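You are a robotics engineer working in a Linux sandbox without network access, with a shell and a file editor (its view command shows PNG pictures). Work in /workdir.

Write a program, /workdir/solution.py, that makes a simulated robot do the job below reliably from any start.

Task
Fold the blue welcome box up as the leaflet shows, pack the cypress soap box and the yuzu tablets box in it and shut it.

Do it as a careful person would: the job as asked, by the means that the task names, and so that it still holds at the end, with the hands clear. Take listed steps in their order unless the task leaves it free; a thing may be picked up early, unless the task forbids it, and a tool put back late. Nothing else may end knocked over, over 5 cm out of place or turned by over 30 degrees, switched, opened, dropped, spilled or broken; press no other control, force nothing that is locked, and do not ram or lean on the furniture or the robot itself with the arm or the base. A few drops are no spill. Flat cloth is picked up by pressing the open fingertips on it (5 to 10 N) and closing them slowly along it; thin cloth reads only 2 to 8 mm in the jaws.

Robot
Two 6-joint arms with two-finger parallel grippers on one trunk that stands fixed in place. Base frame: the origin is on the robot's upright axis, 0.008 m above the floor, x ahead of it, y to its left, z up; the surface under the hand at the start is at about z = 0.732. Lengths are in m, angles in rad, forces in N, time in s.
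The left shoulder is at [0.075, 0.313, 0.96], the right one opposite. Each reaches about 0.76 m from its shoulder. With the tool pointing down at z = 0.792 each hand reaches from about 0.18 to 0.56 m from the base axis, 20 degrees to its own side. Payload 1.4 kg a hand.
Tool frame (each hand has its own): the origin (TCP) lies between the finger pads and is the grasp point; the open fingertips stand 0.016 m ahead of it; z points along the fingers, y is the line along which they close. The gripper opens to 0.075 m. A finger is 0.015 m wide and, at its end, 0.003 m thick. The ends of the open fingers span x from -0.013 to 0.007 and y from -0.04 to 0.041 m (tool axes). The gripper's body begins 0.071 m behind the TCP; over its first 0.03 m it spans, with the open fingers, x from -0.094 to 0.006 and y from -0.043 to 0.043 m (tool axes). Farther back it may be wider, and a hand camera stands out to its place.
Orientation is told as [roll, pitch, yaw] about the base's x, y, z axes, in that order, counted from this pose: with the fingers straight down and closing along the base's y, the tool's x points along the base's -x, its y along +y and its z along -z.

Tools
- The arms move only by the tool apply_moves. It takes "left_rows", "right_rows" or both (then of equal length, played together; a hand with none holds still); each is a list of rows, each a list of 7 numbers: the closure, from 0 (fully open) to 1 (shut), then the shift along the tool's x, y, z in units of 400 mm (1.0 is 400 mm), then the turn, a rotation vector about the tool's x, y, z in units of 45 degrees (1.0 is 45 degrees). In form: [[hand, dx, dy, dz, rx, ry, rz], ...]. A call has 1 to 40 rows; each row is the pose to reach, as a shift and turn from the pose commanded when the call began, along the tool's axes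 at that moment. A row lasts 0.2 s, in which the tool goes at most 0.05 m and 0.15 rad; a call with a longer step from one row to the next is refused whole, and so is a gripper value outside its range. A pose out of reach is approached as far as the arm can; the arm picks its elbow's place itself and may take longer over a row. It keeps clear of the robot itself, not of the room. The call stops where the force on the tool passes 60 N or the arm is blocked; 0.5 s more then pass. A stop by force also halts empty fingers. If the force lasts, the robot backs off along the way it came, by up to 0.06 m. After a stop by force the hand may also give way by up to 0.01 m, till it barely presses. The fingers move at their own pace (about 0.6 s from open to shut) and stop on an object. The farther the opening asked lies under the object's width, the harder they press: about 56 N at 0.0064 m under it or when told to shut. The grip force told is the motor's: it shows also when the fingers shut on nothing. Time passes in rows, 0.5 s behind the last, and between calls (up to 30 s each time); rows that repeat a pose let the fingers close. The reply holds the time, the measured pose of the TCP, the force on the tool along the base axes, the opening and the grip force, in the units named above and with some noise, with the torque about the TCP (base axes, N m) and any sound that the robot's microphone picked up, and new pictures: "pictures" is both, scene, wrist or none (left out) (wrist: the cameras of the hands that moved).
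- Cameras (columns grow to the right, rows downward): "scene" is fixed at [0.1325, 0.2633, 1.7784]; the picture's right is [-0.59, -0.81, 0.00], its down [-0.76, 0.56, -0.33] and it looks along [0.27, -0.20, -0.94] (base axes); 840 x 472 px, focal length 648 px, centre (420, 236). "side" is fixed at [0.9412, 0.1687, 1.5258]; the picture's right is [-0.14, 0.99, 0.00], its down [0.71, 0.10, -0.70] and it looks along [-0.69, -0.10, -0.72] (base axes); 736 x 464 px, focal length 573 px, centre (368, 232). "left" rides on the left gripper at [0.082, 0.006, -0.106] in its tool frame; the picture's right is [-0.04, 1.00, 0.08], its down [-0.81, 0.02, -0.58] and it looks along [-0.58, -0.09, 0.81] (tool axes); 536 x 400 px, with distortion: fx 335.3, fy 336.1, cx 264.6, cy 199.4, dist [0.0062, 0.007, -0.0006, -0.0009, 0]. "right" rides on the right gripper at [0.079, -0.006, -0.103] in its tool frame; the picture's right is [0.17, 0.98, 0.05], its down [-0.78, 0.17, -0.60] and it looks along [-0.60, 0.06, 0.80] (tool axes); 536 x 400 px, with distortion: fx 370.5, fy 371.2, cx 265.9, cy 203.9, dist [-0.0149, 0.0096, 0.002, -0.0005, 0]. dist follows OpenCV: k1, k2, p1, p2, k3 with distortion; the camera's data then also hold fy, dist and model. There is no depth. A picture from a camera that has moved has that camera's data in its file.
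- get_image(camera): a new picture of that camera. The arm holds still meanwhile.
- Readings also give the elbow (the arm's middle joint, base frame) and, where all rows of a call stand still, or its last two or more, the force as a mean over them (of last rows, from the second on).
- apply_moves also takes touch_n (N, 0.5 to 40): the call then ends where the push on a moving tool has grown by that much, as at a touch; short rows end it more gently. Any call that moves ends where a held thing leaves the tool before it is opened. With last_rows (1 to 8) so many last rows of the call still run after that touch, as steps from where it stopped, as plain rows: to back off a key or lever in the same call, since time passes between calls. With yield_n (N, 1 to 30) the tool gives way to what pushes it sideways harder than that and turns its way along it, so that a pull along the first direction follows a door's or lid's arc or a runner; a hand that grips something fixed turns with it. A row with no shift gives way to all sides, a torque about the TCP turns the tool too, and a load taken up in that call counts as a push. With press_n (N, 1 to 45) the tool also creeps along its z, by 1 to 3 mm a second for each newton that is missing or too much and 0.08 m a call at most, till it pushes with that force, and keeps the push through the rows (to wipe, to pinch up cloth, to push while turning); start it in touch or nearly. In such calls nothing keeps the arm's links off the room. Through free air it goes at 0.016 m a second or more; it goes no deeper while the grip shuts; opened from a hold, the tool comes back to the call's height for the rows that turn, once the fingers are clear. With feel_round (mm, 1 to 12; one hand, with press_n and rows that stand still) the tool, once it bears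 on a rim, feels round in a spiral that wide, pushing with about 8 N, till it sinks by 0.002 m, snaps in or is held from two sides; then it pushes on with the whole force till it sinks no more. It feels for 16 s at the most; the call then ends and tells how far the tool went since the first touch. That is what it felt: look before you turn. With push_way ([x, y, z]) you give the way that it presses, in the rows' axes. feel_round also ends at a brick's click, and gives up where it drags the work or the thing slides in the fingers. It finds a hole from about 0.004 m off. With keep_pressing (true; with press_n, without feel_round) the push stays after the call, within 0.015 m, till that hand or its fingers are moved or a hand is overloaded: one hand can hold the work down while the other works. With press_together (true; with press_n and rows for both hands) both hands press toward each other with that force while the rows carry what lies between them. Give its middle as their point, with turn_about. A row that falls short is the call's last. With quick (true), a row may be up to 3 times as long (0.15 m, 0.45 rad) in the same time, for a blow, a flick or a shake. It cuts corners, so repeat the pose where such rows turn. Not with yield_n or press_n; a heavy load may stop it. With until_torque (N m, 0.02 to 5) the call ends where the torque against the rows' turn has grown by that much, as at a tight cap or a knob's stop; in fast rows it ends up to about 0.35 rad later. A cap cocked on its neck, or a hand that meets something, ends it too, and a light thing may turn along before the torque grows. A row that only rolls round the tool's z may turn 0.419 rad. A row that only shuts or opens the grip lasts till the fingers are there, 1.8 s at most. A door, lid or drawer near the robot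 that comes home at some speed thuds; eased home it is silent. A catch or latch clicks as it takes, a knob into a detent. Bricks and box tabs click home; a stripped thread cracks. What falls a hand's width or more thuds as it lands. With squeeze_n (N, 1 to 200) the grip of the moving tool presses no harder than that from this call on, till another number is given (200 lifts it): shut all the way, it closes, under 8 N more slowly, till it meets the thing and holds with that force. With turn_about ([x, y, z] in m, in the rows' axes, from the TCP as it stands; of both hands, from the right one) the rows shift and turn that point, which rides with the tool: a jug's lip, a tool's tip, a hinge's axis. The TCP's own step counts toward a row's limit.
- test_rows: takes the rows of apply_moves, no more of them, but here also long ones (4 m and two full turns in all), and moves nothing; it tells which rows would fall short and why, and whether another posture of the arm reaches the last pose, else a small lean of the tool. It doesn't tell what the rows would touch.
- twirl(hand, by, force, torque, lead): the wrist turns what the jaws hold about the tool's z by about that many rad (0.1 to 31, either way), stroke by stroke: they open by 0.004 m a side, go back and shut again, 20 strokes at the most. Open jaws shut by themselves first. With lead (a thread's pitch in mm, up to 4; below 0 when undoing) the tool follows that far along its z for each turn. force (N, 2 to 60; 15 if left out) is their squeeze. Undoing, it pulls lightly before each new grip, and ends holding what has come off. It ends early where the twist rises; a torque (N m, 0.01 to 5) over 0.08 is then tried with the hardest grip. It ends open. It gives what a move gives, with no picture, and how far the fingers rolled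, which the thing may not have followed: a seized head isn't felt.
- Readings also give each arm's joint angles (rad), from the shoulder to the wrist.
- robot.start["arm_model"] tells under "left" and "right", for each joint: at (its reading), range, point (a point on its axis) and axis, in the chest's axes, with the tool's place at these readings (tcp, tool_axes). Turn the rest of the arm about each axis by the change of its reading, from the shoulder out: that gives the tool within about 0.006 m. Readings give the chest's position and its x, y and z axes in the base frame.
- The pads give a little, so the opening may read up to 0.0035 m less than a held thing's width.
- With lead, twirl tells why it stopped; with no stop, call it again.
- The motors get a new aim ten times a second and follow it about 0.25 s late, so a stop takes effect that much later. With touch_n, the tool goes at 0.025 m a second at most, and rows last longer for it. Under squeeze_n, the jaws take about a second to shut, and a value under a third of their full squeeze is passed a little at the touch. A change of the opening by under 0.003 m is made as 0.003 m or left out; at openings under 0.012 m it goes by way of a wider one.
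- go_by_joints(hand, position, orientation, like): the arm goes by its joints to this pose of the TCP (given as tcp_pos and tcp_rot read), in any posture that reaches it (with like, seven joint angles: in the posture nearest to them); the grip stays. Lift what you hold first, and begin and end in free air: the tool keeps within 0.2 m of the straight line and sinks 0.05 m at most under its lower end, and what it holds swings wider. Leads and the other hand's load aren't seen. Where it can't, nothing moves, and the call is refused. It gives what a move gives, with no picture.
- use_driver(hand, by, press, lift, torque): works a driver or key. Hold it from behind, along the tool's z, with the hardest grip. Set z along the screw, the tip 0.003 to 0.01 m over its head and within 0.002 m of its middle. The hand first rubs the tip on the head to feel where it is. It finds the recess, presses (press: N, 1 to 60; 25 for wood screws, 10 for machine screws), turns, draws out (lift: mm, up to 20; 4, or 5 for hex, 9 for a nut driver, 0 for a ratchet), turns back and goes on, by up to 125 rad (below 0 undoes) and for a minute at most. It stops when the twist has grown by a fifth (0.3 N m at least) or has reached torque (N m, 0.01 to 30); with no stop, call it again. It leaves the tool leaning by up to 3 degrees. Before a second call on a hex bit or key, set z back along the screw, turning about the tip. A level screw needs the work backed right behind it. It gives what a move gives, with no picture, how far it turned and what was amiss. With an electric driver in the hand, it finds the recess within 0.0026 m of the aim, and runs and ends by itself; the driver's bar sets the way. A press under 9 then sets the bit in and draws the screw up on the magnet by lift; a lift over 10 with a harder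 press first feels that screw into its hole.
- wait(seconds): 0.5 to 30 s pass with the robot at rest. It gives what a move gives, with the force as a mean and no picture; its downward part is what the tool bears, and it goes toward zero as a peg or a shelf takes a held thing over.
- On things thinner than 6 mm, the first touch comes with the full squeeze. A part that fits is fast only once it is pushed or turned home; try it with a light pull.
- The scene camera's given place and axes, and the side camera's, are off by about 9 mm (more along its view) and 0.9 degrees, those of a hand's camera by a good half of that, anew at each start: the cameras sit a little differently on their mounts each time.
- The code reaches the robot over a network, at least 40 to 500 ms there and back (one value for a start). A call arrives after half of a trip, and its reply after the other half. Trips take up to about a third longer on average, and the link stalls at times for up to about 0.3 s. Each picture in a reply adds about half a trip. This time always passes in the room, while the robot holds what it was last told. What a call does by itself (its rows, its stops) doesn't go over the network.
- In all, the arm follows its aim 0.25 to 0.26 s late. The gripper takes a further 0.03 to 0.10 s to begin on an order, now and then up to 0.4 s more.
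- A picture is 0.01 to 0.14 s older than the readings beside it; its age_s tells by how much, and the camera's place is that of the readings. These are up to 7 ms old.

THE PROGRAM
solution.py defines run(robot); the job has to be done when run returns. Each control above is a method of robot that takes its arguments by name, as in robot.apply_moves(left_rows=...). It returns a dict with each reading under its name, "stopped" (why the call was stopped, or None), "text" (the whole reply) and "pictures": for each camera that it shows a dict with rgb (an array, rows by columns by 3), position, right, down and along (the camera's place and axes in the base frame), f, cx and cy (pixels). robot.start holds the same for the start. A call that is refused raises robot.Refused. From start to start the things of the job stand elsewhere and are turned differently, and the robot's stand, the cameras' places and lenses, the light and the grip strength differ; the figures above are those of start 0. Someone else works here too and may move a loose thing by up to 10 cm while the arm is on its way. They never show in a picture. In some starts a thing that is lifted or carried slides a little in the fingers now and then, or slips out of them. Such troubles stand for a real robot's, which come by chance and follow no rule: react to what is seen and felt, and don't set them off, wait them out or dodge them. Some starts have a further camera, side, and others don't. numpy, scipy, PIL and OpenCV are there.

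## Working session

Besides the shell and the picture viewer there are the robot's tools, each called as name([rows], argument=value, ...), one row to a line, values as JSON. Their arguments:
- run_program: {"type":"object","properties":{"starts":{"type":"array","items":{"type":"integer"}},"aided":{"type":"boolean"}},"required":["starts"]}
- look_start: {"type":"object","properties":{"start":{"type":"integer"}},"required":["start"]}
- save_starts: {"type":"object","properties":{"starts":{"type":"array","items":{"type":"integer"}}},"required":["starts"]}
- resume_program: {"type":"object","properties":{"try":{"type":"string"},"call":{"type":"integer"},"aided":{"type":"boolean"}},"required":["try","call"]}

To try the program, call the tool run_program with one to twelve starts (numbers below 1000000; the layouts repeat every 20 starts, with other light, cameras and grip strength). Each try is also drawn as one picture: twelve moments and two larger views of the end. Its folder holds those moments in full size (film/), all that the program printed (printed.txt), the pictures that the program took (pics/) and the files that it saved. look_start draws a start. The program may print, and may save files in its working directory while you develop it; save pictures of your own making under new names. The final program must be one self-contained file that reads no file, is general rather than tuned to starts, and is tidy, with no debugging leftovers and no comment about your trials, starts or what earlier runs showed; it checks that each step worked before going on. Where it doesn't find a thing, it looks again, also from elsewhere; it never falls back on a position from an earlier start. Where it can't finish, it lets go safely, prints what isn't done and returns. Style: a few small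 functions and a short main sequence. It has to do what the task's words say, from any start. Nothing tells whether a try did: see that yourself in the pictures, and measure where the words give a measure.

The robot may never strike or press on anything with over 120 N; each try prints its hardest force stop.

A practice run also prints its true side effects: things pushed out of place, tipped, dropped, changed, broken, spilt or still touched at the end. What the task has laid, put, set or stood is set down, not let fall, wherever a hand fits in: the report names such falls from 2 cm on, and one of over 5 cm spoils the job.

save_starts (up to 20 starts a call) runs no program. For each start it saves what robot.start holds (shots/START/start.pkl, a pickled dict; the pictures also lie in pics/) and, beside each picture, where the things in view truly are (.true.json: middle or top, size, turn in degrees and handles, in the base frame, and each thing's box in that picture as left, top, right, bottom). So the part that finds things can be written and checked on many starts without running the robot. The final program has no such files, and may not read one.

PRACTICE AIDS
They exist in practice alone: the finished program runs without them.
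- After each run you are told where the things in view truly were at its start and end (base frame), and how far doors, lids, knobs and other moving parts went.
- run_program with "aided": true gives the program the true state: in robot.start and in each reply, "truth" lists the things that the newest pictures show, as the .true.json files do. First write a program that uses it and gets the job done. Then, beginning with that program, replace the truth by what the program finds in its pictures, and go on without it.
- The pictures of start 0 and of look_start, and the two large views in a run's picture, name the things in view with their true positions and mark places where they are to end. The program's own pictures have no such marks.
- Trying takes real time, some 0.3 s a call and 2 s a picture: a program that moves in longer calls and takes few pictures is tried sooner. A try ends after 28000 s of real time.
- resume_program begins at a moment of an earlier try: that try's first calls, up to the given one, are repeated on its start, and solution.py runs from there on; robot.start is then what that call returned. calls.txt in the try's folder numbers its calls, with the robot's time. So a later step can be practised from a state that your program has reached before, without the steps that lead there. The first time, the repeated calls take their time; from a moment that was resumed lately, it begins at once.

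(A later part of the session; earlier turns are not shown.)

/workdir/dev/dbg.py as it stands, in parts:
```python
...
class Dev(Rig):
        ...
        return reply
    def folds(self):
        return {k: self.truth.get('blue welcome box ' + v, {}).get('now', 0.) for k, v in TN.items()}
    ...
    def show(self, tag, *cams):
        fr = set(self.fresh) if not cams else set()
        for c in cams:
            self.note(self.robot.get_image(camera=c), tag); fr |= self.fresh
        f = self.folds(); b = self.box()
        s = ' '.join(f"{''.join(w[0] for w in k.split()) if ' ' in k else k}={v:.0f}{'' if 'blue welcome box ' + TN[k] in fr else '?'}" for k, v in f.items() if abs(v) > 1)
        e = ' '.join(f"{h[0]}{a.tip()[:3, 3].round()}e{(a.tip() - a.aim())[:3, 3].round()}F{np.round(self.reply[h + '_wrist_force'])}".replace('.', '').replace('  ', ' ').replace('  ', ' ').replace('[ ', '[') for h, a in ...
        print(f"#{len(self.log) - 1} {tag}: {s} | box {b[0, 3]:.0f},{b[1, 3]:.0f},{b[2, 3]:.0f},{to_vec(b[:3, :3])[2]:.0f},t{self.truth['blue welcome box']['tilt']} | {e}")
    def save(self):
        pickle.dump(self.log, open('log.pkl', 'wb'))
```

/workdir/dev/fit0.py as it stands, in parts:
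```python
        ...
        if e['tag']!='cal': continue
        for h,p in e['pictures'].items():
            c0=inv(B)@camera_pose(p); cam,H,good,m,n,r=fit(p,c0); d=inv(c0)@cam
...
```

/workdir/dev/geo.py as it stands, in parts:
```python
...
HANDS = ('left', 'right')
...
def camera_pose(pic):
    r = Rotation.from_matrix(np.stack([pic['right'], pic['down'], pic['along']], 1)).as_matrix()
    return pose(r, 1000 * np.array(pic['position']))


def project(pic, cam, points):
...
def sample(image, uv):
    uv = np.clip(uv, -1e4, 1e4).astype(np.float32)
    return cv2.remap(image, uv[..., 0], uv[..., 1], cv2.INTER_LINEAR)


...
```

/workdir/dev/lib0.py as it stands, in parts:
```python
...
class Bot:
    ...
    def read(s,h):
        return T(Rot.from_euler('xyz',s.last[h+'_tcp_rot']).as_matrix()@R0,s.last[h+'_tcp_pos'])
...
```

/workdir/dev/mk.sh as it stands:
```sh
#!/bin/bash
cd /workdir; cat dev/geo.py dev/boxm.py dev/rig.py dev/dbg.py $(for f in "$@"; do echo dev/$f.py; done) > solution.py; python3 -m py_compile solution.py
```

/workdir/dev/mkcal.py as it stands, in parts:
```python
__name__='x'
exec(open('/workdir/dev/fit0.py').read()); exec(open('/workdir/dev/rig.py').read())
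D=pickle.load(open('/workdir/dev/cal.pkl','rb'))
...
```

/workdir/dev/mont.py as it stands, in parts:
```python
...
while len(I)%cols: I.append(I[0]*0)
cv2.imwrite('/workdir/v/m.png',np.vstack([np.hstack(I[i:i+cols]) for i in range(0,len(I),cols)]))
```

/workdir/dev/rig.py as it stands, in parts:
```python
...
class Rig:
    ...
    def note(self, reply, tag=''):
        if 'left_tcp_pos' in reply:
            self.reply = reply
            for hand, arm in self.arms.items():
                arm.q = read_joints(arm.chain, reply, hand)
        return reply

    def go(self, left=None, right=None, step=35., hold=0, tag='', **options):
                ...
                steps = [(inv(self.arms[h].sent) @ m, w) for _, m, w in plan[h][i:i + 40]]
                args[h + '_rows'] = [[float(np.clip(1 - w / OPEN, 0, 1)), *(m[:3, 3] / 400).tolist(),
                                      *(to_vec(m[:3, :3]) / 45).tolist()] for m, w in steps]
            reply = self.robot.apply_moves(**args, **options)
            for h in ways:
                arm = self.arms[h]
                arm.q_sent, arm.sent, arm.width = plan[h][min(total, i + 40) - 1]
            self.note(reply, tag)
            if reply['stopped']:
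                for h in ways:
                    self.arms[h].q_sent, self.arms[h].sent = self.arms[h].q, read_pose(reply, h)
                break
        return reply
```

run_program(starts=[9], aided=true)

```text
start 9: the program ran to its end; ended at 28 s after 18 calls; force stops 0; side effects: welcome box is still touched; welcome box front is still touched; picture: runs/008_start9/film.png
truly, at the start (base frame, m): blue welcome box middle [0.345, 0.054, 0.749], turned -93.0 degrees; cypress soap box middle [0.515, -0.247, 0.757], turned 140.0 degrees; blue welcome box inside top [0.349, 0.054, 0.751], turned -93.0 degrees; yuzu tablets box middle [0.573, 0.34, 0.756], turned 129.0 degrees; blue welcome box left inner wall middle [0.356, 0.24, 0.749], turned to -0.0 degrees (shut 90.0, open 0.0); blue welcome box right inner wall middle [0.334, -0.132, 0.749], turned to -0.0 degrees (shut 90.0, open 0.0); blue welcome box left wall top middle [0.354, 0.208, 0.749], turned to -0.0 degrees (shut 90.0, open 0.0); blue welcome box right wall top middle [0.336, -0.101, 0.749], turned to -0.0 degrees (shut 90.0, open 0.0); blue welcome box left front ear middle [0.273, 0.171, 0.749], turned to -0.0 degrees (shut 90.0, open 0.0); blue welcome box left outer wall middle [0.352, 0.176, 0.749], turned to -0.0 degrees (shut 90.0, open 0.0); blue welcome box right outer wall middle [0.338, -0.068, 0.749], turned to -0.0 degrees (shut 90.0, open 0.0); blue welcome box right front ear middle [0.26, -0.054, 0.749], turned to -0.0 degrees (shut 90.0, open 0.0); blue welcome box right back ear middle [0.418, -0.063, 0.749], turned to 0.0 degrees (shut 90.0, open 0.0); blue welcome box left back ear middle [0.431, 0.161, 0.749], turned to 0.0 degrees (shut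 90.0, open 0.0)
truly, at the end (base frame, m): blue welcome box middle [0.346, 0.054, 0.749], turned -93.0 degrees; cypress soap box middle [0.515, -0.247, 0.757], turned 140.0 degrees; blue welcome box inside top [0.35, 0.053, 0.751], turned -93.0 degrees; yuzu tablets box middle [0.573, 0.34, 0.756], turned 129.0 degrees; blue welcome box left front ear middle [0.273, 0.17, 0.749], turned to 0.0 degrees (shut 90.0, open 0.0); blue welcome box right front ear middle [0.26, -0.054, 0.751], turned to 4.8 degrees (shut 90.0, open 0.0); blue welcome box left outer wall middle [0.353, 0.176, 0.749], turned to 0.0 degrees (shut 90.0, open 0.0); blue welcome box front wall middle [0.266, 0.058, 0.749], turned to -0.0 degrees (shut 90.0, open 0.0); blue welcome box right wall top middle [0.337, -0.101, 0.749], turned to -0.0 degrees (shut 90.0, open 0.0); blue welcome box right inner wall middle [0.335, -0.132, 0.749], turned to -0.0 degrees (shut 90.0, open 0.0); blue welcome box right outer wall middle [0.339, -0.069, 0.749], turned to 0.0 degrees (shut 90.0, open 0.0); blue welcome box left wall top middle [0.355, 0.208, 0.749], turned to -0.0 degrees (shut 90.0, open 0.0); blue welcome box left back ear middle [0.431, 0.161, 0.749], turned to 0.0 degrees (shut 90.0, open 0.0); blue welcome box left inner wall middle [0.356, 0.24, 0.749], turned to -0.0 degrees (shut 90.0, open 0.0); blue welcome box back wall middle [0.426, 0.049, 0.749], turned to 0.0 degrees (shut 90.0, open 0.0); blue welcome box right back ear middle [0.418, -0.063, 0.749], turned to 0.0 degrees (shut 90.0, open 0.0)
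truly, parts that move: blue welcome box left inner wall turns from 90 (shut) to 0 (open) degrees: -0 at the start, -0 to -0 on the way, -0 at the end; blue welcome box right inner wall turns from 90 (shut) to 0 (open) degrees: -0 at the start, -0 to -0 on the way, -0 at the end; blue welcome box left wall top turns from 90 (shut) to 0 (open) degrees: -0 at the start, -0 to -0 on the way, -0 at the end; blue welcome box right wall top turns from 90 (shut) to 0 (open) degrees: -0 at the start, -0 to -0 on the way, -0 at the end; blue welcome box left front ear turns from 90 (shut) to 0 (open) degrees: -0 at the start, -0 to -0 on the way, 0 at the end; blue welcome box left outer wall turns from 90 (shut) to 0 (open) degrees: -0 at the start, -0 to -0 on the way, 0 at the end; blue welcome box right outer wall turns from 90 (shut) to 0 (open) degrees: -0 at the start, -0 to -0 on the way, 0 at the end; blue welcome box right front ear turns from 90 (shut) to 0 (open) degrees: -0 at the start, -0 to 18.2 on the way, 4.8 at the end
#3 down:  | box 1,0,0,-0,t0 | l[-40 59 1]e[1 -1 21]F[-6 4 23] r[-74 -142 1]e[1 1 2]F[2 0 -0]
#5 press:  | box 1,0,0,-0,t0 | l[-40 59 1]e[0 -1 21]F[-6 3 22] r[-74 -140 1]e[1 -19 2]F[-1 -6 3]
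#6 15: rfe=1 | box 1,0,0,-0,t0 | l[-40 59 1]e[0 -1 21]F[-5 4 21] r[-74 -140 2]e[1 -20 -4]F[0 -4 -1]
#7 30: rfe=8 | box 1,0,0,-0,t0 | l[-40 59 1]e[0 -1 21]F[-5 5 22] r[-74 -139 8]e[1 -21 -5]F[1 -4 -2]
#8 45: rfe=15 | box 1,0,0,-0,t0 | l[-40 59 1]e[0 -1 21]F[-5 4 21] r[-74 -137 14]e[1 -24 -5]F[1 -5 -1]
  !  right hand out of reach, approached as far as the arm can: row 2 (row 2: the arm would meet the other arm; short by 0.004 m and 0.0 rad)
#9 60: rfe=18 | box 1,0,0,-0,t0 | l[-40 59 1]e[0 -1 21]F[-4 5 22] r[-74 -136 16]e[1 -29 -7]F[2 -6 -0]
  !  right hand out of reach, approached as far as the arm can: row 1 (row 1: the arm would meet the other arm; short by 0.004 m and 0.0 rad)
#10 75: rfe=18 | box 1,0,0,-0,t0 | l[-40 59 1]e[0 -1 21]F[-4 4 21] r[-74 -136 16]e[1 -36 -10]F[1 -4 -1]
  !  right hand out of reach, approached as far as the arm can: row 1 (row 1: the arm would meet the other arm; short by 0.004 m and 0.0 rad)
#11 90: rfe=18 | box 1,0,0,-0,t0 | l[-40 59 1]e[0 -1 21]F[-5 4 22] r[-74 -136 16]e[1 -43 -11]F[2 -5 -1]
#14 up: rfe=18 | box 1,0,0,-0,t0 | l[-40 59 1]e[0 -1 21]F[-5 4 22] r[-74 -136 16]e[1 -43 -11]F[2 -5 -1]
#16 off: rfe=5 | box 1,0,0,-0,t0 | l[-40 59 1]e[1 -1 21]F[-6 4 22] r[-74 -166 30]e[1 -16 -10]F[1 2 -2]
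#18 wait: rfe=5 | box 1,0,0,-0,t0 | l[-39 59 1]e[1 -1 21]F[-5 4 22] r[-75 -166 30]e[1 -16 -10]F[1 1 -1]
```

```bash
cd /workdir; python3 - <<'E'
s=open('dev/rig.py').read()
s=s.replace("""            if reply['stopped']:
                for h in ways:
                    self""","""            short = [h for h in ways if reply['stopped'] or f'{h} hand out of reach' in reply['text']]
            if short:
                for h in short:
                    self""")
open('dev/rig.py','w').write(s)
E
cat > dev/e3.py <<'E'

def run(robot):
    r=Dev(robot,'005_start9'); G=grip_pose
    c=lambda a:np.cos(np.radians(a)); s=lambda a:np.sin(np.radians(a))
    try:
        r.go(left=(G([-40,120,60],-90,-25),70),right=(G([-75,-143,60],0,0),0),squeeze_n=10)
        r.go(left=G([-40,120,14],-90,-25),right=G([-75,-143,10],0,0))
        r.go(left=G([-40,120,-12],-90,-25),right=G([-75,-143,-1],0,0),step=5); r.show('down')
        def P(a,R): return G([-75,-93-R*c(a),R*s(a)-1],0,0)
        r.go(right=[P(a,30) for a in(0,15,30,45,60,75)],step=5); r.show('lift','right')
        r.go(right=G([-75,-150,30],0,0),step=10); r.show('off','right')
        for y,z in((-108,25),(-93,30),(-70,30),(-62,12),(-62,0)):
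            r.go(right=[G([-75,-135,8],0,0),G([-75,-108,25],0,0),G([-75,min(y,-85),max(z,25)],0,0),G([-75,y,z],0,0)],step=10); r.show(f'push{y}','left')
            r.go(right=[G([-75,y-10,40],0,0),G([-75,-150,60],0,0)],step=15); r.show('off','right')
        r.note(robot.wait(seconds=20)); r.show('wait','right')
        r.go(left=G([-40,120,30],-90,-25),right=G([0,-220,60],0,0))
        r.go(left=G([0,30,20],-90,-25),right=G([0,-221,10],0,0))
        r.go(left=G([0,30,-12],-90,-25),right=G([25,-221,-1],0,0),step=5); r.show('down')
        def P(a,R): return G([25,-96-R*c(a),R*s(a)-1],0,0)
        r.go(right=P(0,108),step=5); r.show('press','right','side')
        for a in(8,16,24,32,40,50):
            r.go(right=P(a,108),step=5); r.show(f'{a}')
        r.go(right=G([25,-230,80],0,0),step=10); r.show('off','right')
    finally: r.save()
E
dev/mk.sh e3
```

```text
(no output)
```

run_program(starts=[9], aided=true)

```text
start 9: the program ran to its end; ended at 79 s after 43 calls; force stops 0; side effects: welcome box is still touched; picture: runs/009_start9/film.png
truly, at the start (base frame, m): blue welcome box middle [0.345, 0.054, 0.749], turned -93.0 degrees; cypress soap box middle [0.515, -0.247, 0.757], turned 140.0 degrees; blue welcome box inside top [0.349, 0.054, 0.751], turned -93.0 degrees; yuzu tablets box middle [0.573, 0.34, 0.756], turned 129.0 degrees; blue welcome box left inner wall middle [0.356, 0.24, 0.749], turned to -0.0 degrees (shut 90.0, open 0.0); blue welcome box right inner wall middle [0.334, -0.132, 0.749], turned to -0.0 degrees (shut 90.0, open 0.0); blue welcome box left wall top middle [0.354, 0.208, 0.749], turned to -0.0 degrees (shut 90.0, open 0.0); blue welcome box right wall top middle [0.336, -0.101, 0.749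], turned to -0.0 degrees (shut 90.0, open 0.0); blue welcome box left front ear middle [0.273, 0.171, 0.749], turned to -0.0 degrees (shut 90.0, open 0.0); blue welcome box left outer wall middle [0.352, 0.176, 0.749], turned to -0.0 degrees (shut 90.0, open 0.0); blue welcome box right outer wall middle [0.338, -0.068, 0.749], turned to -0.0 degrees (shut 90.0, open 0.0); blue welcome box right front ear middle [0.26, -0.054, 0.749], turned to -0.0 degrees (shut 90.0, open 0.0); blue welcome box right back ear middle [0.418, -0.063, 0.749], turned to 0.0 degrees (shut 90.0, open 0.0); blue welcome box left back ear middle [0.431, 0.161, 0.749], turned to 0.0 degrees (shut 90.0, open 0.0)
truly, at the end (base frame, m): blue welcome box middle [0.347, 0.052, 0.749], turned -93.0 degrees; cypress soap box middle [0.515, -0.247, 0.757], turned 140.0 degrees; blue welcome box inside top [0.351, 0.052, 0.751], turned -93.0 degrees; yuzu tablets box middle [0.573, 0.34, 0.756], turned 129.0 degrees; blue welcome box left outer wall middle [0.353, 0.174, 0.749], turned to 0.0 degrees (shut 90.0, open 0.0); blue welcome box front wall middle [0.267, 0.056, 0.749], turned to 0.0 degrees (shut 90.0, open 0.0); blue welcome box back wall middle [0.428, 0.048, 0.749], turned to -0.0 degrees (shut 90.0, open 0.0); blue welcome box right inner wall middle [0.338, -0.134, 0.749], turned to -0.0 degrees (shut 90.0, open 0.0); blue welcome box left front ear middle [0.274, 0.168, 0.749], turned to 0.0 degrees (shut 90.0, open 0.0); blue welcome box left back ear middle [0.432, 0.16, 0.749], turned to 0.2 degrees (shut 90.0, open 0.0); blue welcome box left wall top middle [0.355, 0.207, 0.749], turned to 0.0 degrees (shut 90.0, open 0.0); blue welcome box right wall top middle [0.34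, -0.103, 0.749], turned to -0.0 degrees (shut 90.0, open 0.0); blue welcome box right outer wall middle [0.341, -0.07, 0.749], turned to 0.0 degrees (shut 90.0, open 0.0); blue welcome box left inner wall middle [0.356, 0.238, 0.749], turned to -0.0 degrees (shut 90.0, open 0.0); blue welcome box right back ear middle [0.421, -0.064, 0.749], turned to 0.0 degrees (shut 90.0, open 0.0); blue welcome box lid middle [0.507, 0.044, 0.749], turned to 0.0 degrees (shut 90.0, open 0.0)
truly, parts that move: blue welcome box left inner wall turns from 90 (shut) to 0 (open) degrees: -0 at the start, -0 to -0 on the way, -0 at the end; blue welcome box right inner wall turns from 90 (shut) to 0 (open) degrees: -0 at the start, -0 to -0 on the way, -0 at the end; blue welcome box left wall top turns from 90 (shut) to 0 (open) degrees: -0 at the start, -0 to -0 on the way, 0 at the end; blue welcome box right wall top turns from 90 (shut) to 0 (open) degrees: -0 at the start, -0 to -0 on the way, -0 at the end; blue welcome box left front ear turns from 90 (shut) to 0 (open) degrees: -0 at the start, -0 to -0 on the way, 0 at the end; blue welcome box left outer wall turns from 90 (shut) to 0 (open) degrees: -0 at the start, -0 to -0 on the way, 0 at the end; blue welcome box right outer wall turns from 90 (shut) to 0 (open) degrees: -0 at the start, -0 to -0 on the way, 0 at the end; blue welcome box right front ear turns from 90 (shut) to 0 (open) degrees: -0 at the start, -0 to 31.7 on the way, 8.7 at the end
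#3 down:  | box 1,-1,0,-0,t0 | l[-39 119 3]e[1 -1 15]F[-3 4 20] r[-74 -142 1]e[1 1 2]F[-0 -1 2]
#5 lift: rfe=32 | box 1,-1,0,-0,t0 | l[-40 119 3]e[1 -1 15]F[-4 4 20] r[-75 -132 26]e[1 -31 -2]F[1 -6 0]
#7 off: rfe=11 | box 1,-1,0,-0,t0 | l[-39 119 3]e[1 -1 15]F[-5 4 19] r[-75 -151 30]e[-0 -1 -0]F[1 1 -1]
#9 push-108: rfe=9 | box 1,-1,0,-0,t0 | l[-39 119 3]e[1 -1 15]F[-4 3 19] r[-75 -109 25]e[0 -1 0]F[-1 -1 0]
#11 off: rfe=9 | box 1,-1,0,-0,t0 | l[-39 119 3]e[1 -1 15]F[-4 4 20] r[-74 -149 60]e[1 1 -0]F[2 2 0]
#13 push-93: rfe=9 | box 1,-1,0,-0,t0 | l[-39 119 3]e[1 -1 15]F[-4 4 19] r[-74 -93 30]e[1 0 0]F[-5 -4 2]
#15 off: rfe=9 | box 1,-1,0,-0,t0 | l[-39 119 3]e[1 -1 15]F[-4 4 20] r[-75 -149 57]e[-0 1 -3]F[1 3 -1]
#17 push-70: rfe=9 | box 1,-1,0,-0,t0 | l[-39 118 3]e[1 -2 15]F[-4 3 19] r[-75 -71 30]e[-0 -1 0]F[-1 -3 0]
#19 off: rfe=9 | box 1,-1,0,-0,t0 | l[-39 118 3]e[1 -2 15]F[-4 4 18] r[-75 -148 57]e[-0 2 -3]F[5 3 -2]
#21 push-62: rfe=9 | box 1,-1,0,-0,t0 | l[-39 118 3]e[1 -2 15]F[-5 3 20] r[-74 -62 13]e[1 0 1]F[-1 -3 2]
#23 off: rfe=9 | box 1,-1,0,-0,t0 | l[-39 118 3]e[1 -2 15]F[-5 5 20] r[-76 -150 58]e[-1 0 -2]F[3 5 -2]
#25 push-62: rfe=9 | box 1,-1,0,-0,t0 | l[-39 118 3]e[1 -2 15]F[-4 3 19] r[-76 -64 3]e[-1 -2 4]F[-2 -4 4]
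#27 off: rfe=9 | box 1,-1,0,-0,t0 | l[-39 118 3]e[1 -2 15]F[-5 4 19] r[-75 -151 59]e[0 -1 -1]F[1 2 -1]
#29 wait: rfe=9 | box 1,-1,0,-0,t0 | l[-39 118 3]e[1 -2 15]F[-4 3 19] r[-75 -151 59]e[0 -1 -1]F[1 2 -0]
#32 down: rfe=9 | box 2,-2,0,-0,t0 | l[1 29 3]e[1 -1 15]F[-3 3 12] r[20 -221 3]e[-5 -0 4]F[-5 -1 3]
#35 press: rfe=9 | box 2,-2,0,-0,t0 | l[1 29 3]e[1 -1 15]F[-3 2 12] r[19 -218 3]e[-6 -14 4]F[-6 -5 4]
#36 8: rfe=9 | box 2,-2,0,-0,t0 | l[1 29 3]e[1 -1 15]F[-3 3 12] r[25 -206 11]e[-0 -3 -3]F[0 -0 -0]
#37 16: rfe=9 | box 2,-2,0,-0,t0 | l[1 28 3]e[1 -2 15]F[-3 3 11] r[26 -203 26]e[1 -3 -3]F[-1 -1 -1]
#38 24: rfe=9 | box 2,-2,0,-0,t0 | l[1 28 3]e[1 -2 15]F[-4 2 12] r[24 -197 41]e[-1 -3 -2]F[-0 -1 -2]
#39 32: rfe=9 | box 2,-2,0,-0,t0 | l[1 28 3]e[1 -2 15]F[-3 3 12] r[24 -190 53]e[-1 -3 -3]F[2 0 -2]
#40 40: rfe=9 | box 2,-2,0,-0,t0 | l[1 28 3]e[1 -2 15]F[-2 3 11] r[25 -181 65]e[0 -3 -3]F[1 -0 -2]
#41 50: rfe=9 | box 2,-2,0,-0,t0 | l[1 28 3]e[1 -2 15]F[-3 3 11] r[26 -168 79]e[1 -3 -2]F[-2 -2 -2]
#43 off: rfe=9? | box 2,-2,0,-0,t0 | l[1 28 3]e[1 -2 15]F[-2 3 13] r[24 -231 80]e[-0 -1 -0]F[7 2 -0]
```

```bash
cd /workdir; python3 - <<'E'
s=open('dev/dbg.py').read()
s=s.replace("for h, a in self.arms.items())\n        print(f\"#","for h, a in self.arms.items() if h in self.moved)\n        print(f\"#")
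s=s.replace("    def folds(self):","    moved = HANDS\n    def go(self, left=None, right=None, **k):\n        self.moved = [h for h, w in (('left', left), ('right', right)) if w is not None]\n        return Rig.go(self, left, right, **k)\n    def folds(self):")
open('dev/dbg.py','w').write(s)
E
cat > dev/e3.py <<'E'

def run(robot):
    r=Dev(robot,'005_start9'); G=grip_pose
    c=lambda a:np.cos(np.radians(a)); s=lambda a:np.sin(np.radians(a))
    try:
        r.go(left=(G([-40,120,60],-90,-25),70),right=(G([-75,-143,60],0,0),0),squeeze_n=10)
        r.go(left=G([-40,120,14],-90,-25),right=G([-75,-143,10],0,0))
        r.go(left=G([-40,120,-12],-90,-25),right=G([-75,-143,-1],0,0),step=5)
        def P(a,R): return G([-75,-93-R*c(a),R*s(a)-1],0,0)
        r.go(right=[P(a,30) for a in(0,15,30,45,60,75)],step=5); r.show('lift','right')
        r.go(right=G([-75,-150,30],0,0),step=10); r.show('off','right')
        r.note(robot.wait(seconds=10)); r.show('wait')
        def Q(a,R=35): return G([-75,-90-R*c(a)-4*s(a),max(2,R*s(a)-3*c(a))],0,0)
        for a in(60,90,120,150,185):
            r.go(right=[G([-75,-148,2],0,0),G([-75,-136,2],0,0)]+[Q(b) for b in range(15,a+1,15)]+[Q(a)],step=10); r.show(f'push{a}','left')
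            r.go(right=[Q(a-10,62),Q(min(a-10,100),62),G([-75,-150,60],0,0)],step=25); r.show('off','right')
            r.note(robot.wait(seconds=10)); r.show('wait')
        r.note(robot.wait(seconds=30)); r.show('wait','right')
        r.go(left=G([-40,120,30],-90,-25),right=G([30,-222,60],0,0))
        r.go(left=G([0,30,20],-90,-25),right=G([30,-222,10],0,0))
        r.go(left=G([0,30,-12],-90,-25),right=G([30,-222,-1],0,0),step=5); r.show('down')
        def P(a,R): return G([30,-96-R*c(a),R*s(a)-1],0,0)
        r.go(right=P(0,108),step=5); r.show('press','right','side')
        for a in(8,16,24,32,40,50):
            r.go(right=P(a,108),step=5); r.show(f'{a}')
        r.go(right=G([25,-230,80],0,0),step=10); r.show('off','right')
    finally: r.save()
E
dev/mk.sh e3
```

```text
(no output)
```

run_program(starts=[9], aided=true)

```text
start 9: the program ran to its end; ended at 156 s after 49 calls; force stops 0; side effects: welcome box is still touched; picture: runs/010_start9/film.png
truly, at the start (base frame, m): blue welcome box middle [0.345, 0.054, 0.749], turned -93.0 degrees; cypress soap box middle [0.515, -0.247, 0.757], turned 140.0 degrees; blue welcome box inside top [0.349, 0.054, 0.751], turned -93.0 degrees; yuzu tablets box middle [0.573, 0.34, 0.756], turned 129.0 degrees; blue welcome box left inner wall middle [0.356, 0.24, 0.749], turned to -0.0 degrees (shut 90.0, open 0.0); blue welcome box right inner wall middle [0.334, -0.132, 0.749], turned to -0.0 degrees (shut 90.0, open 0.0); blue welcome box left wall top middle [0.354, 0.208, 0.749], turned to -0.0 degrees (shut 90.0, open 0.0); blue welcome box right wall top middle [0.336, -0.101, 0.749], turned to -0.0 degrees (shut 90.0, open 0.0); blue welcome box left front ear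 middle [0.273, 0.171, 0.749], turned to -0.0 degrees (shut 90.0, open 0.0); blue welcome box left outer wall middle [0.352, 0.176, 0.749], turned to -0.0 degrees (shut 90.0, open 0.0); blue welcome box right outer wall middle [0.338, -0.068, 0.749], turned to -0.0 degrees (shut 90.0, open 0.0); blue welcome box right front ear middle [0.26, -0.054, 0.749], turned to -0.0 degrees (shut 90.0, open 0.0); blue welcome box right back ear middle [0.418, -0.063, 0.749], turned to 0.0 degrees (shut 90.0, open 0.0); blue welcome box left back ear middle [0.431, 0.161, 0.749], turned to 0.0 degrees (shut 90.0, open 0.0)
truly, at the end (base frame, m): blue welcome box middle [0.348, 0.051, 0.749], turned -93.0 degrees; cypress soap box middle [0.515, -0.247, 0.757], turned 140.0 degrees; blue welcome box inside top [0.352, 0.051, 0.751], turned -93.0 degrees; yuzu tablets box middle [0.573, 0.34, 0.756], turned 129.0 degrees; blue welcome box left outer wall middle [0.354, 0.174, 0.749], turned to 0.0 degrees (shut 90.0, open 0.0); blue welcome box front wall middle [0.268, 0.055, 0.749], turned to 0.0 degrees (shut 90.0, open 0.0); blue welcome box back wall middle [0.428, 0.047, 0.749], turned to 0.0 degrees (shut 90.0, open 0.0); blue welcome box right inner wall middle [0.339, -0.134, 0.761], turned to -0.2 degrees (shut 90.0, open 0.0); blue welcome box left front ear middle [0.274, 0.167, 0.749], turned to 0.0 degrees (shut 90.0, open 0.0); blue welcome box left back ear middle [0.432, 0.16, 0.75], turned to 1.2 degrees (shut 90.0, open 0.0); blue welcome box right wall top middle [0.34, -0.103, 0.757], turned to 0.7 degrees (shut 90.0, open 0.0); blue welcome box left wall top middle [0.355, 0.206, 0.749], turned to 0.1 degrees (shut 90.0, open 0.0); blue welcome box right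 outer wall middle [0.342, -0.071, 0.753], turned to 7.3 degrees (shut 90.0, open 0.0); blue welcome box right front ear middle [0.265, -0.034, 0.772], turned to 92.3 degrees (shut 90.0, open 0.0); blue welcome box left inner wall middle [0.357, 0.237, 0.749], turned to -0.0 degrees (shut 90.0, open 0.0); blue welcome box right back ear middle [0.421, -0.065, 0.749], turned to 0.0 degrees (shut 90.0, open 0.0)
truly, parts that move: blue welcome box left inner wall turns from 90 (shut) to 0 (open) degrees: -0 at the start, -0 to -0 on the way, -0 at the end; blue welcome box right inner wall turns from 90 (shut) to 0 (open) degrees: -0 at the start, -0.2 to 14.1 on the way, -0.2 at the end; blue welcome box left wall top turns from 90 (shut) to 0 (open) degrees: -0 at the start, -0 to 0.1 on the way, 0.1 at the end; blue welcome box right wall top turns from 90 (shut) to 0 (open) degrees: -0 at the start, -0 to 15.4 on the way, 0.7 at the end; blue welcome box left front ear turns from 90 (shut) to 0 (open) degrees: -0 at the start, -0.1 to 1.2 on the way, 0 at the end; blue welcome box left outer wall turns from 90 (shut) to 0 (open) degrees: -0 at the start, -0 to 1.3 on the way, 0 at the end; blue welcome box right outer wall turns from 90 (shut) to 0 (open) degrees: -0 at the start, -0 to 29.3 on the way, 7.3 at the end; blue welcome box right front ear turns from 90 (shut) to 0 (open) degrees: -0 at the start, -0 to 172 on the way, 92.3 at the end
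#5 lift: rfe=33 | box 1,-1,0,-0,t0 | r[-74 -131 27]e[1 -31 -1]F[-2 -10 2]
#7 off: rfe=12 | box 1,-1,0,-0,t0 | r[-75 -151 30]e[0 -1 0]F[3 4 -2]
#8 wait: rfe=12 | box 1,-1,0,-0,t0 | r[-75 -151 30]e[-0 -1 -0]F[2 2 -0]
#10 push60: rfe=42 | box 1,-1,0,-0,t0 | r[-74 -130 26]e[1 -19 -2]F[0 -5 -0]
#12 off: rfe=17 | box 1,-1,0,-0,t0 | r[-74 -150 60]e[1 1 0]F[1 2 -2]
#13 wait: rfe=17 | box 1,-1,0,-0,t0 | r[-74 -149 60]e[1 1 0]F[0 1 -0]
#15 push90: rfe=88 | box 1,-1,0,-0,t0 | r[-74 -99 36]e[1 -5 1]F[1 -1 1]
#17 off: rfe=43 | box 1,-1,0,-0,t0 | r[-77 -149 56]e[-2 1 -4]F[4 4 -2]
#18 wait: rfe=43 | box 1,-1,0,-0,t0 | r[-77 -150 56]e[-2 0 -4]F[2 2 0]
#20 push120: lfe=1 lbe=1 lo=1 rfe=110 | box 1,-1,2,-0,t1 | r[-77 -85 31]e[-2 -9 -1]F[-1 -3 0]
#22 off: lbe=1 rfe=56 | box 1,-1,0,-0,t0 | r[-75 -149 57]e[-0 1 -3]F[2 2 -0]
#23 wait: lbe=1 rfe=56 | box 1,-1,0,-0,t0 | r[-75 -149 56]e[-0 1 -4]F[0 2 -0]
#25 push150: lbe=1 rfe=144 | box 2,-1,0,-0,t0 | r[-76 -70 21]e[-1 -9 1]F[-3 -4 1]
#27 off: lbe=1 rfe=74 | box 2,-1,0,-0,t0 | r[-77 -150 59]e[-2 0 -1]F[3 5 -1]
#28 wait: lbe=1 rfe=74 | box 2,-2,0,-0,t0 | r[-77 -150 58]e[-2 0 -2]F[1 2 -0]
#30 push185: lbe=1 rfe=172 | box 2,-2,0,-0,t0 | r[-76 -62 8]e[-1 -7 6]F[-0 -4 4]
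#32 off: lbe=1 rfe=92 | box 2,-2,0,-0,t0 | r[-76 -151 59]e[-1 -1 -1]F[-0 -0 -0]
#33 wait: lbe=1 rfe=92 | box 2,-2,0,-0,t0 | r[-76 -152 58]e[-1 -2 -1]F[1 1 -0]
#35 wait: lbe=1 rfe=92 | box 2,-2,0,-0,t0 | r[-76 -152 58]e[-1 -2 -1]F[0 1 -1]
#38 down: lbe=1 rfe=92 | box 3,-3,0,-0,t0 | l[0 29 3]e[0 -2 15]F[-4 3 12] r[31 -222 1]e[1 0 2]F[0 -0 1]
#41 press: lbe=1 rfe=92 | box 3,-3,0,-0,t0 | r[30 -218 1]e[0 -14 2]F[-2 -4 2]
#42 8: lbe=1 rfe=92 ro=3 rt=2 ri=2 | box 3,-3,0,-0,t0 | r[30 -218 10]e[0 -15 -4]F[5 -2 -2]
#43 16: lbe=1 rfe=92 ro=7 rt=5 ri=5 | box 3,-3,0,-0,t0 | r[30 -215 25]e[0 -15 -4]F[1 -2 -1]
#44 24: lbe=1 rfe=92 ro=11 rt=10 ri=9 | box 3,-3,0,-0,t0 | r[30 -210 40]e[0 -15 -3]F[1 -3 -1]
#45 32: lbe=1 rfe=92 ro=15 rt=13 ri=12 | box 3,-3,0,-0,t0 | r[30 -203 54]e[-0 -15 -3]F[3 -2 -1]
#46 40: lbe=1 rfe=92 ro=21 rt=14 ri=13 | box 3,-3,0,-0,t0 | r[30 -194 66]e[-0 -16 -2]F[2 -3 0]
#47 50: lbe=1 rfe=92 ro=29 rt=15 ri=14 | box 3,-3,0,-0,t0 | r[30 -183 81]e[-0 -17 -1]F[0 -3 0]
#49 off: lbe=1 rfe=92 ro=7 | box 3,-3,0,-0,t0 | r[25 -232 79]e[0 -2 -1]F[3 2 0]
```

```bash
cd /workdir; cat > dev/t.py <<'E'
__name__='x'
exec(open('/workdir/dev/fit0.py').read())
import json
O=[]
for i in range(20):
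    d=pickle.load(open(f'/workdir/shots/{i}/start.pkl','rb'))
    T={}
    for c in('scene','side','left','right'):
        for t in json.load(open(f'/workdir/shots/{i}/pics/000_{c}.true.json'))['things']: T[t['name']]=t
    z=T['blue welcome box']['centre'][2]*1000
    s=.36
    y,x=np.meshgrid(np.arange(700,-630,-1/s),np.arange(900,0,-1/s)); ims=[]
    for c in('side','scene'):
        p=d['pictures'][c]; im=sample(p['rgb'][:,:,::-1].copy(),project(p,camera_pose(p),np.stack([x,y,0*x+z],-1))); ims.append(np.clip(im*(110/p['rgb'].mean()),0,255))
    im=np.where(ims[1].sum(2,keepdims=True)>0,ims[1],ims[0]).astype(np.uint8).copy()
    for a in range(0,900,100):
        for b in range(-600,700,100): cv2.circle(im,(int((700-b)*s),int((900-a)*s)),2 if b==0 else 1,(0,0,255) if a==400 else (0,255,255),-1)
    cv2.putText(im,str(i),(5,25),0,.9,(255,255,255),2); O.append(im)
cv2.imwrite('/workdir/v/m.png',np.vstack([np.hstack(O[i:i+4]) for i in range(0,20,4)]))
# beam corners by triangulation on start 0
d=pickle.load(open('/workdir/shots/0/start.pkl','rb'))
def ray(p,u,v): return np.array(p['position']),np.array(p['along'])+(u-p['cx'])/p['f']*np.array(p['right'])+(v-p['cy'])/p['f']*np.array(p['down'])
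for c,uv in(('scene',(470,410)),('side',(585,181)),('side',(580,216)),('side',(113,146))):
    o,r=ray(d['pictures'][c],*uv); print(c,[(o+r*(z-o[2])/r[2]).round(3).tolist() for z in(.82,.84,.89,.90)])
E
python3 dev/t.py
```

```text
scene [[0.149, 0.163, 0.82], [0.148, 0.165, 0.84], [0.147, 0.17, 0.89], [0.147, 0.171, 0.9]]
side [[0.071, 0.456, 0.82], [0.095, 0.448, 0.84], [0.157, 0.428, 0.89], [0.169, 0.423, 0.9]]
side [[0.169, 0.436, 0.82], [0.191, 0.428, 0.84], [0.246, 0.409, 0.89], [0.257, 0.406, 0.9]]
side [[0.095, -0.471, 0.82], [0.119, -0.453, 0.84], [0.179, -0.408, 0.89], [0.191, -0.399, 0.9]]
```

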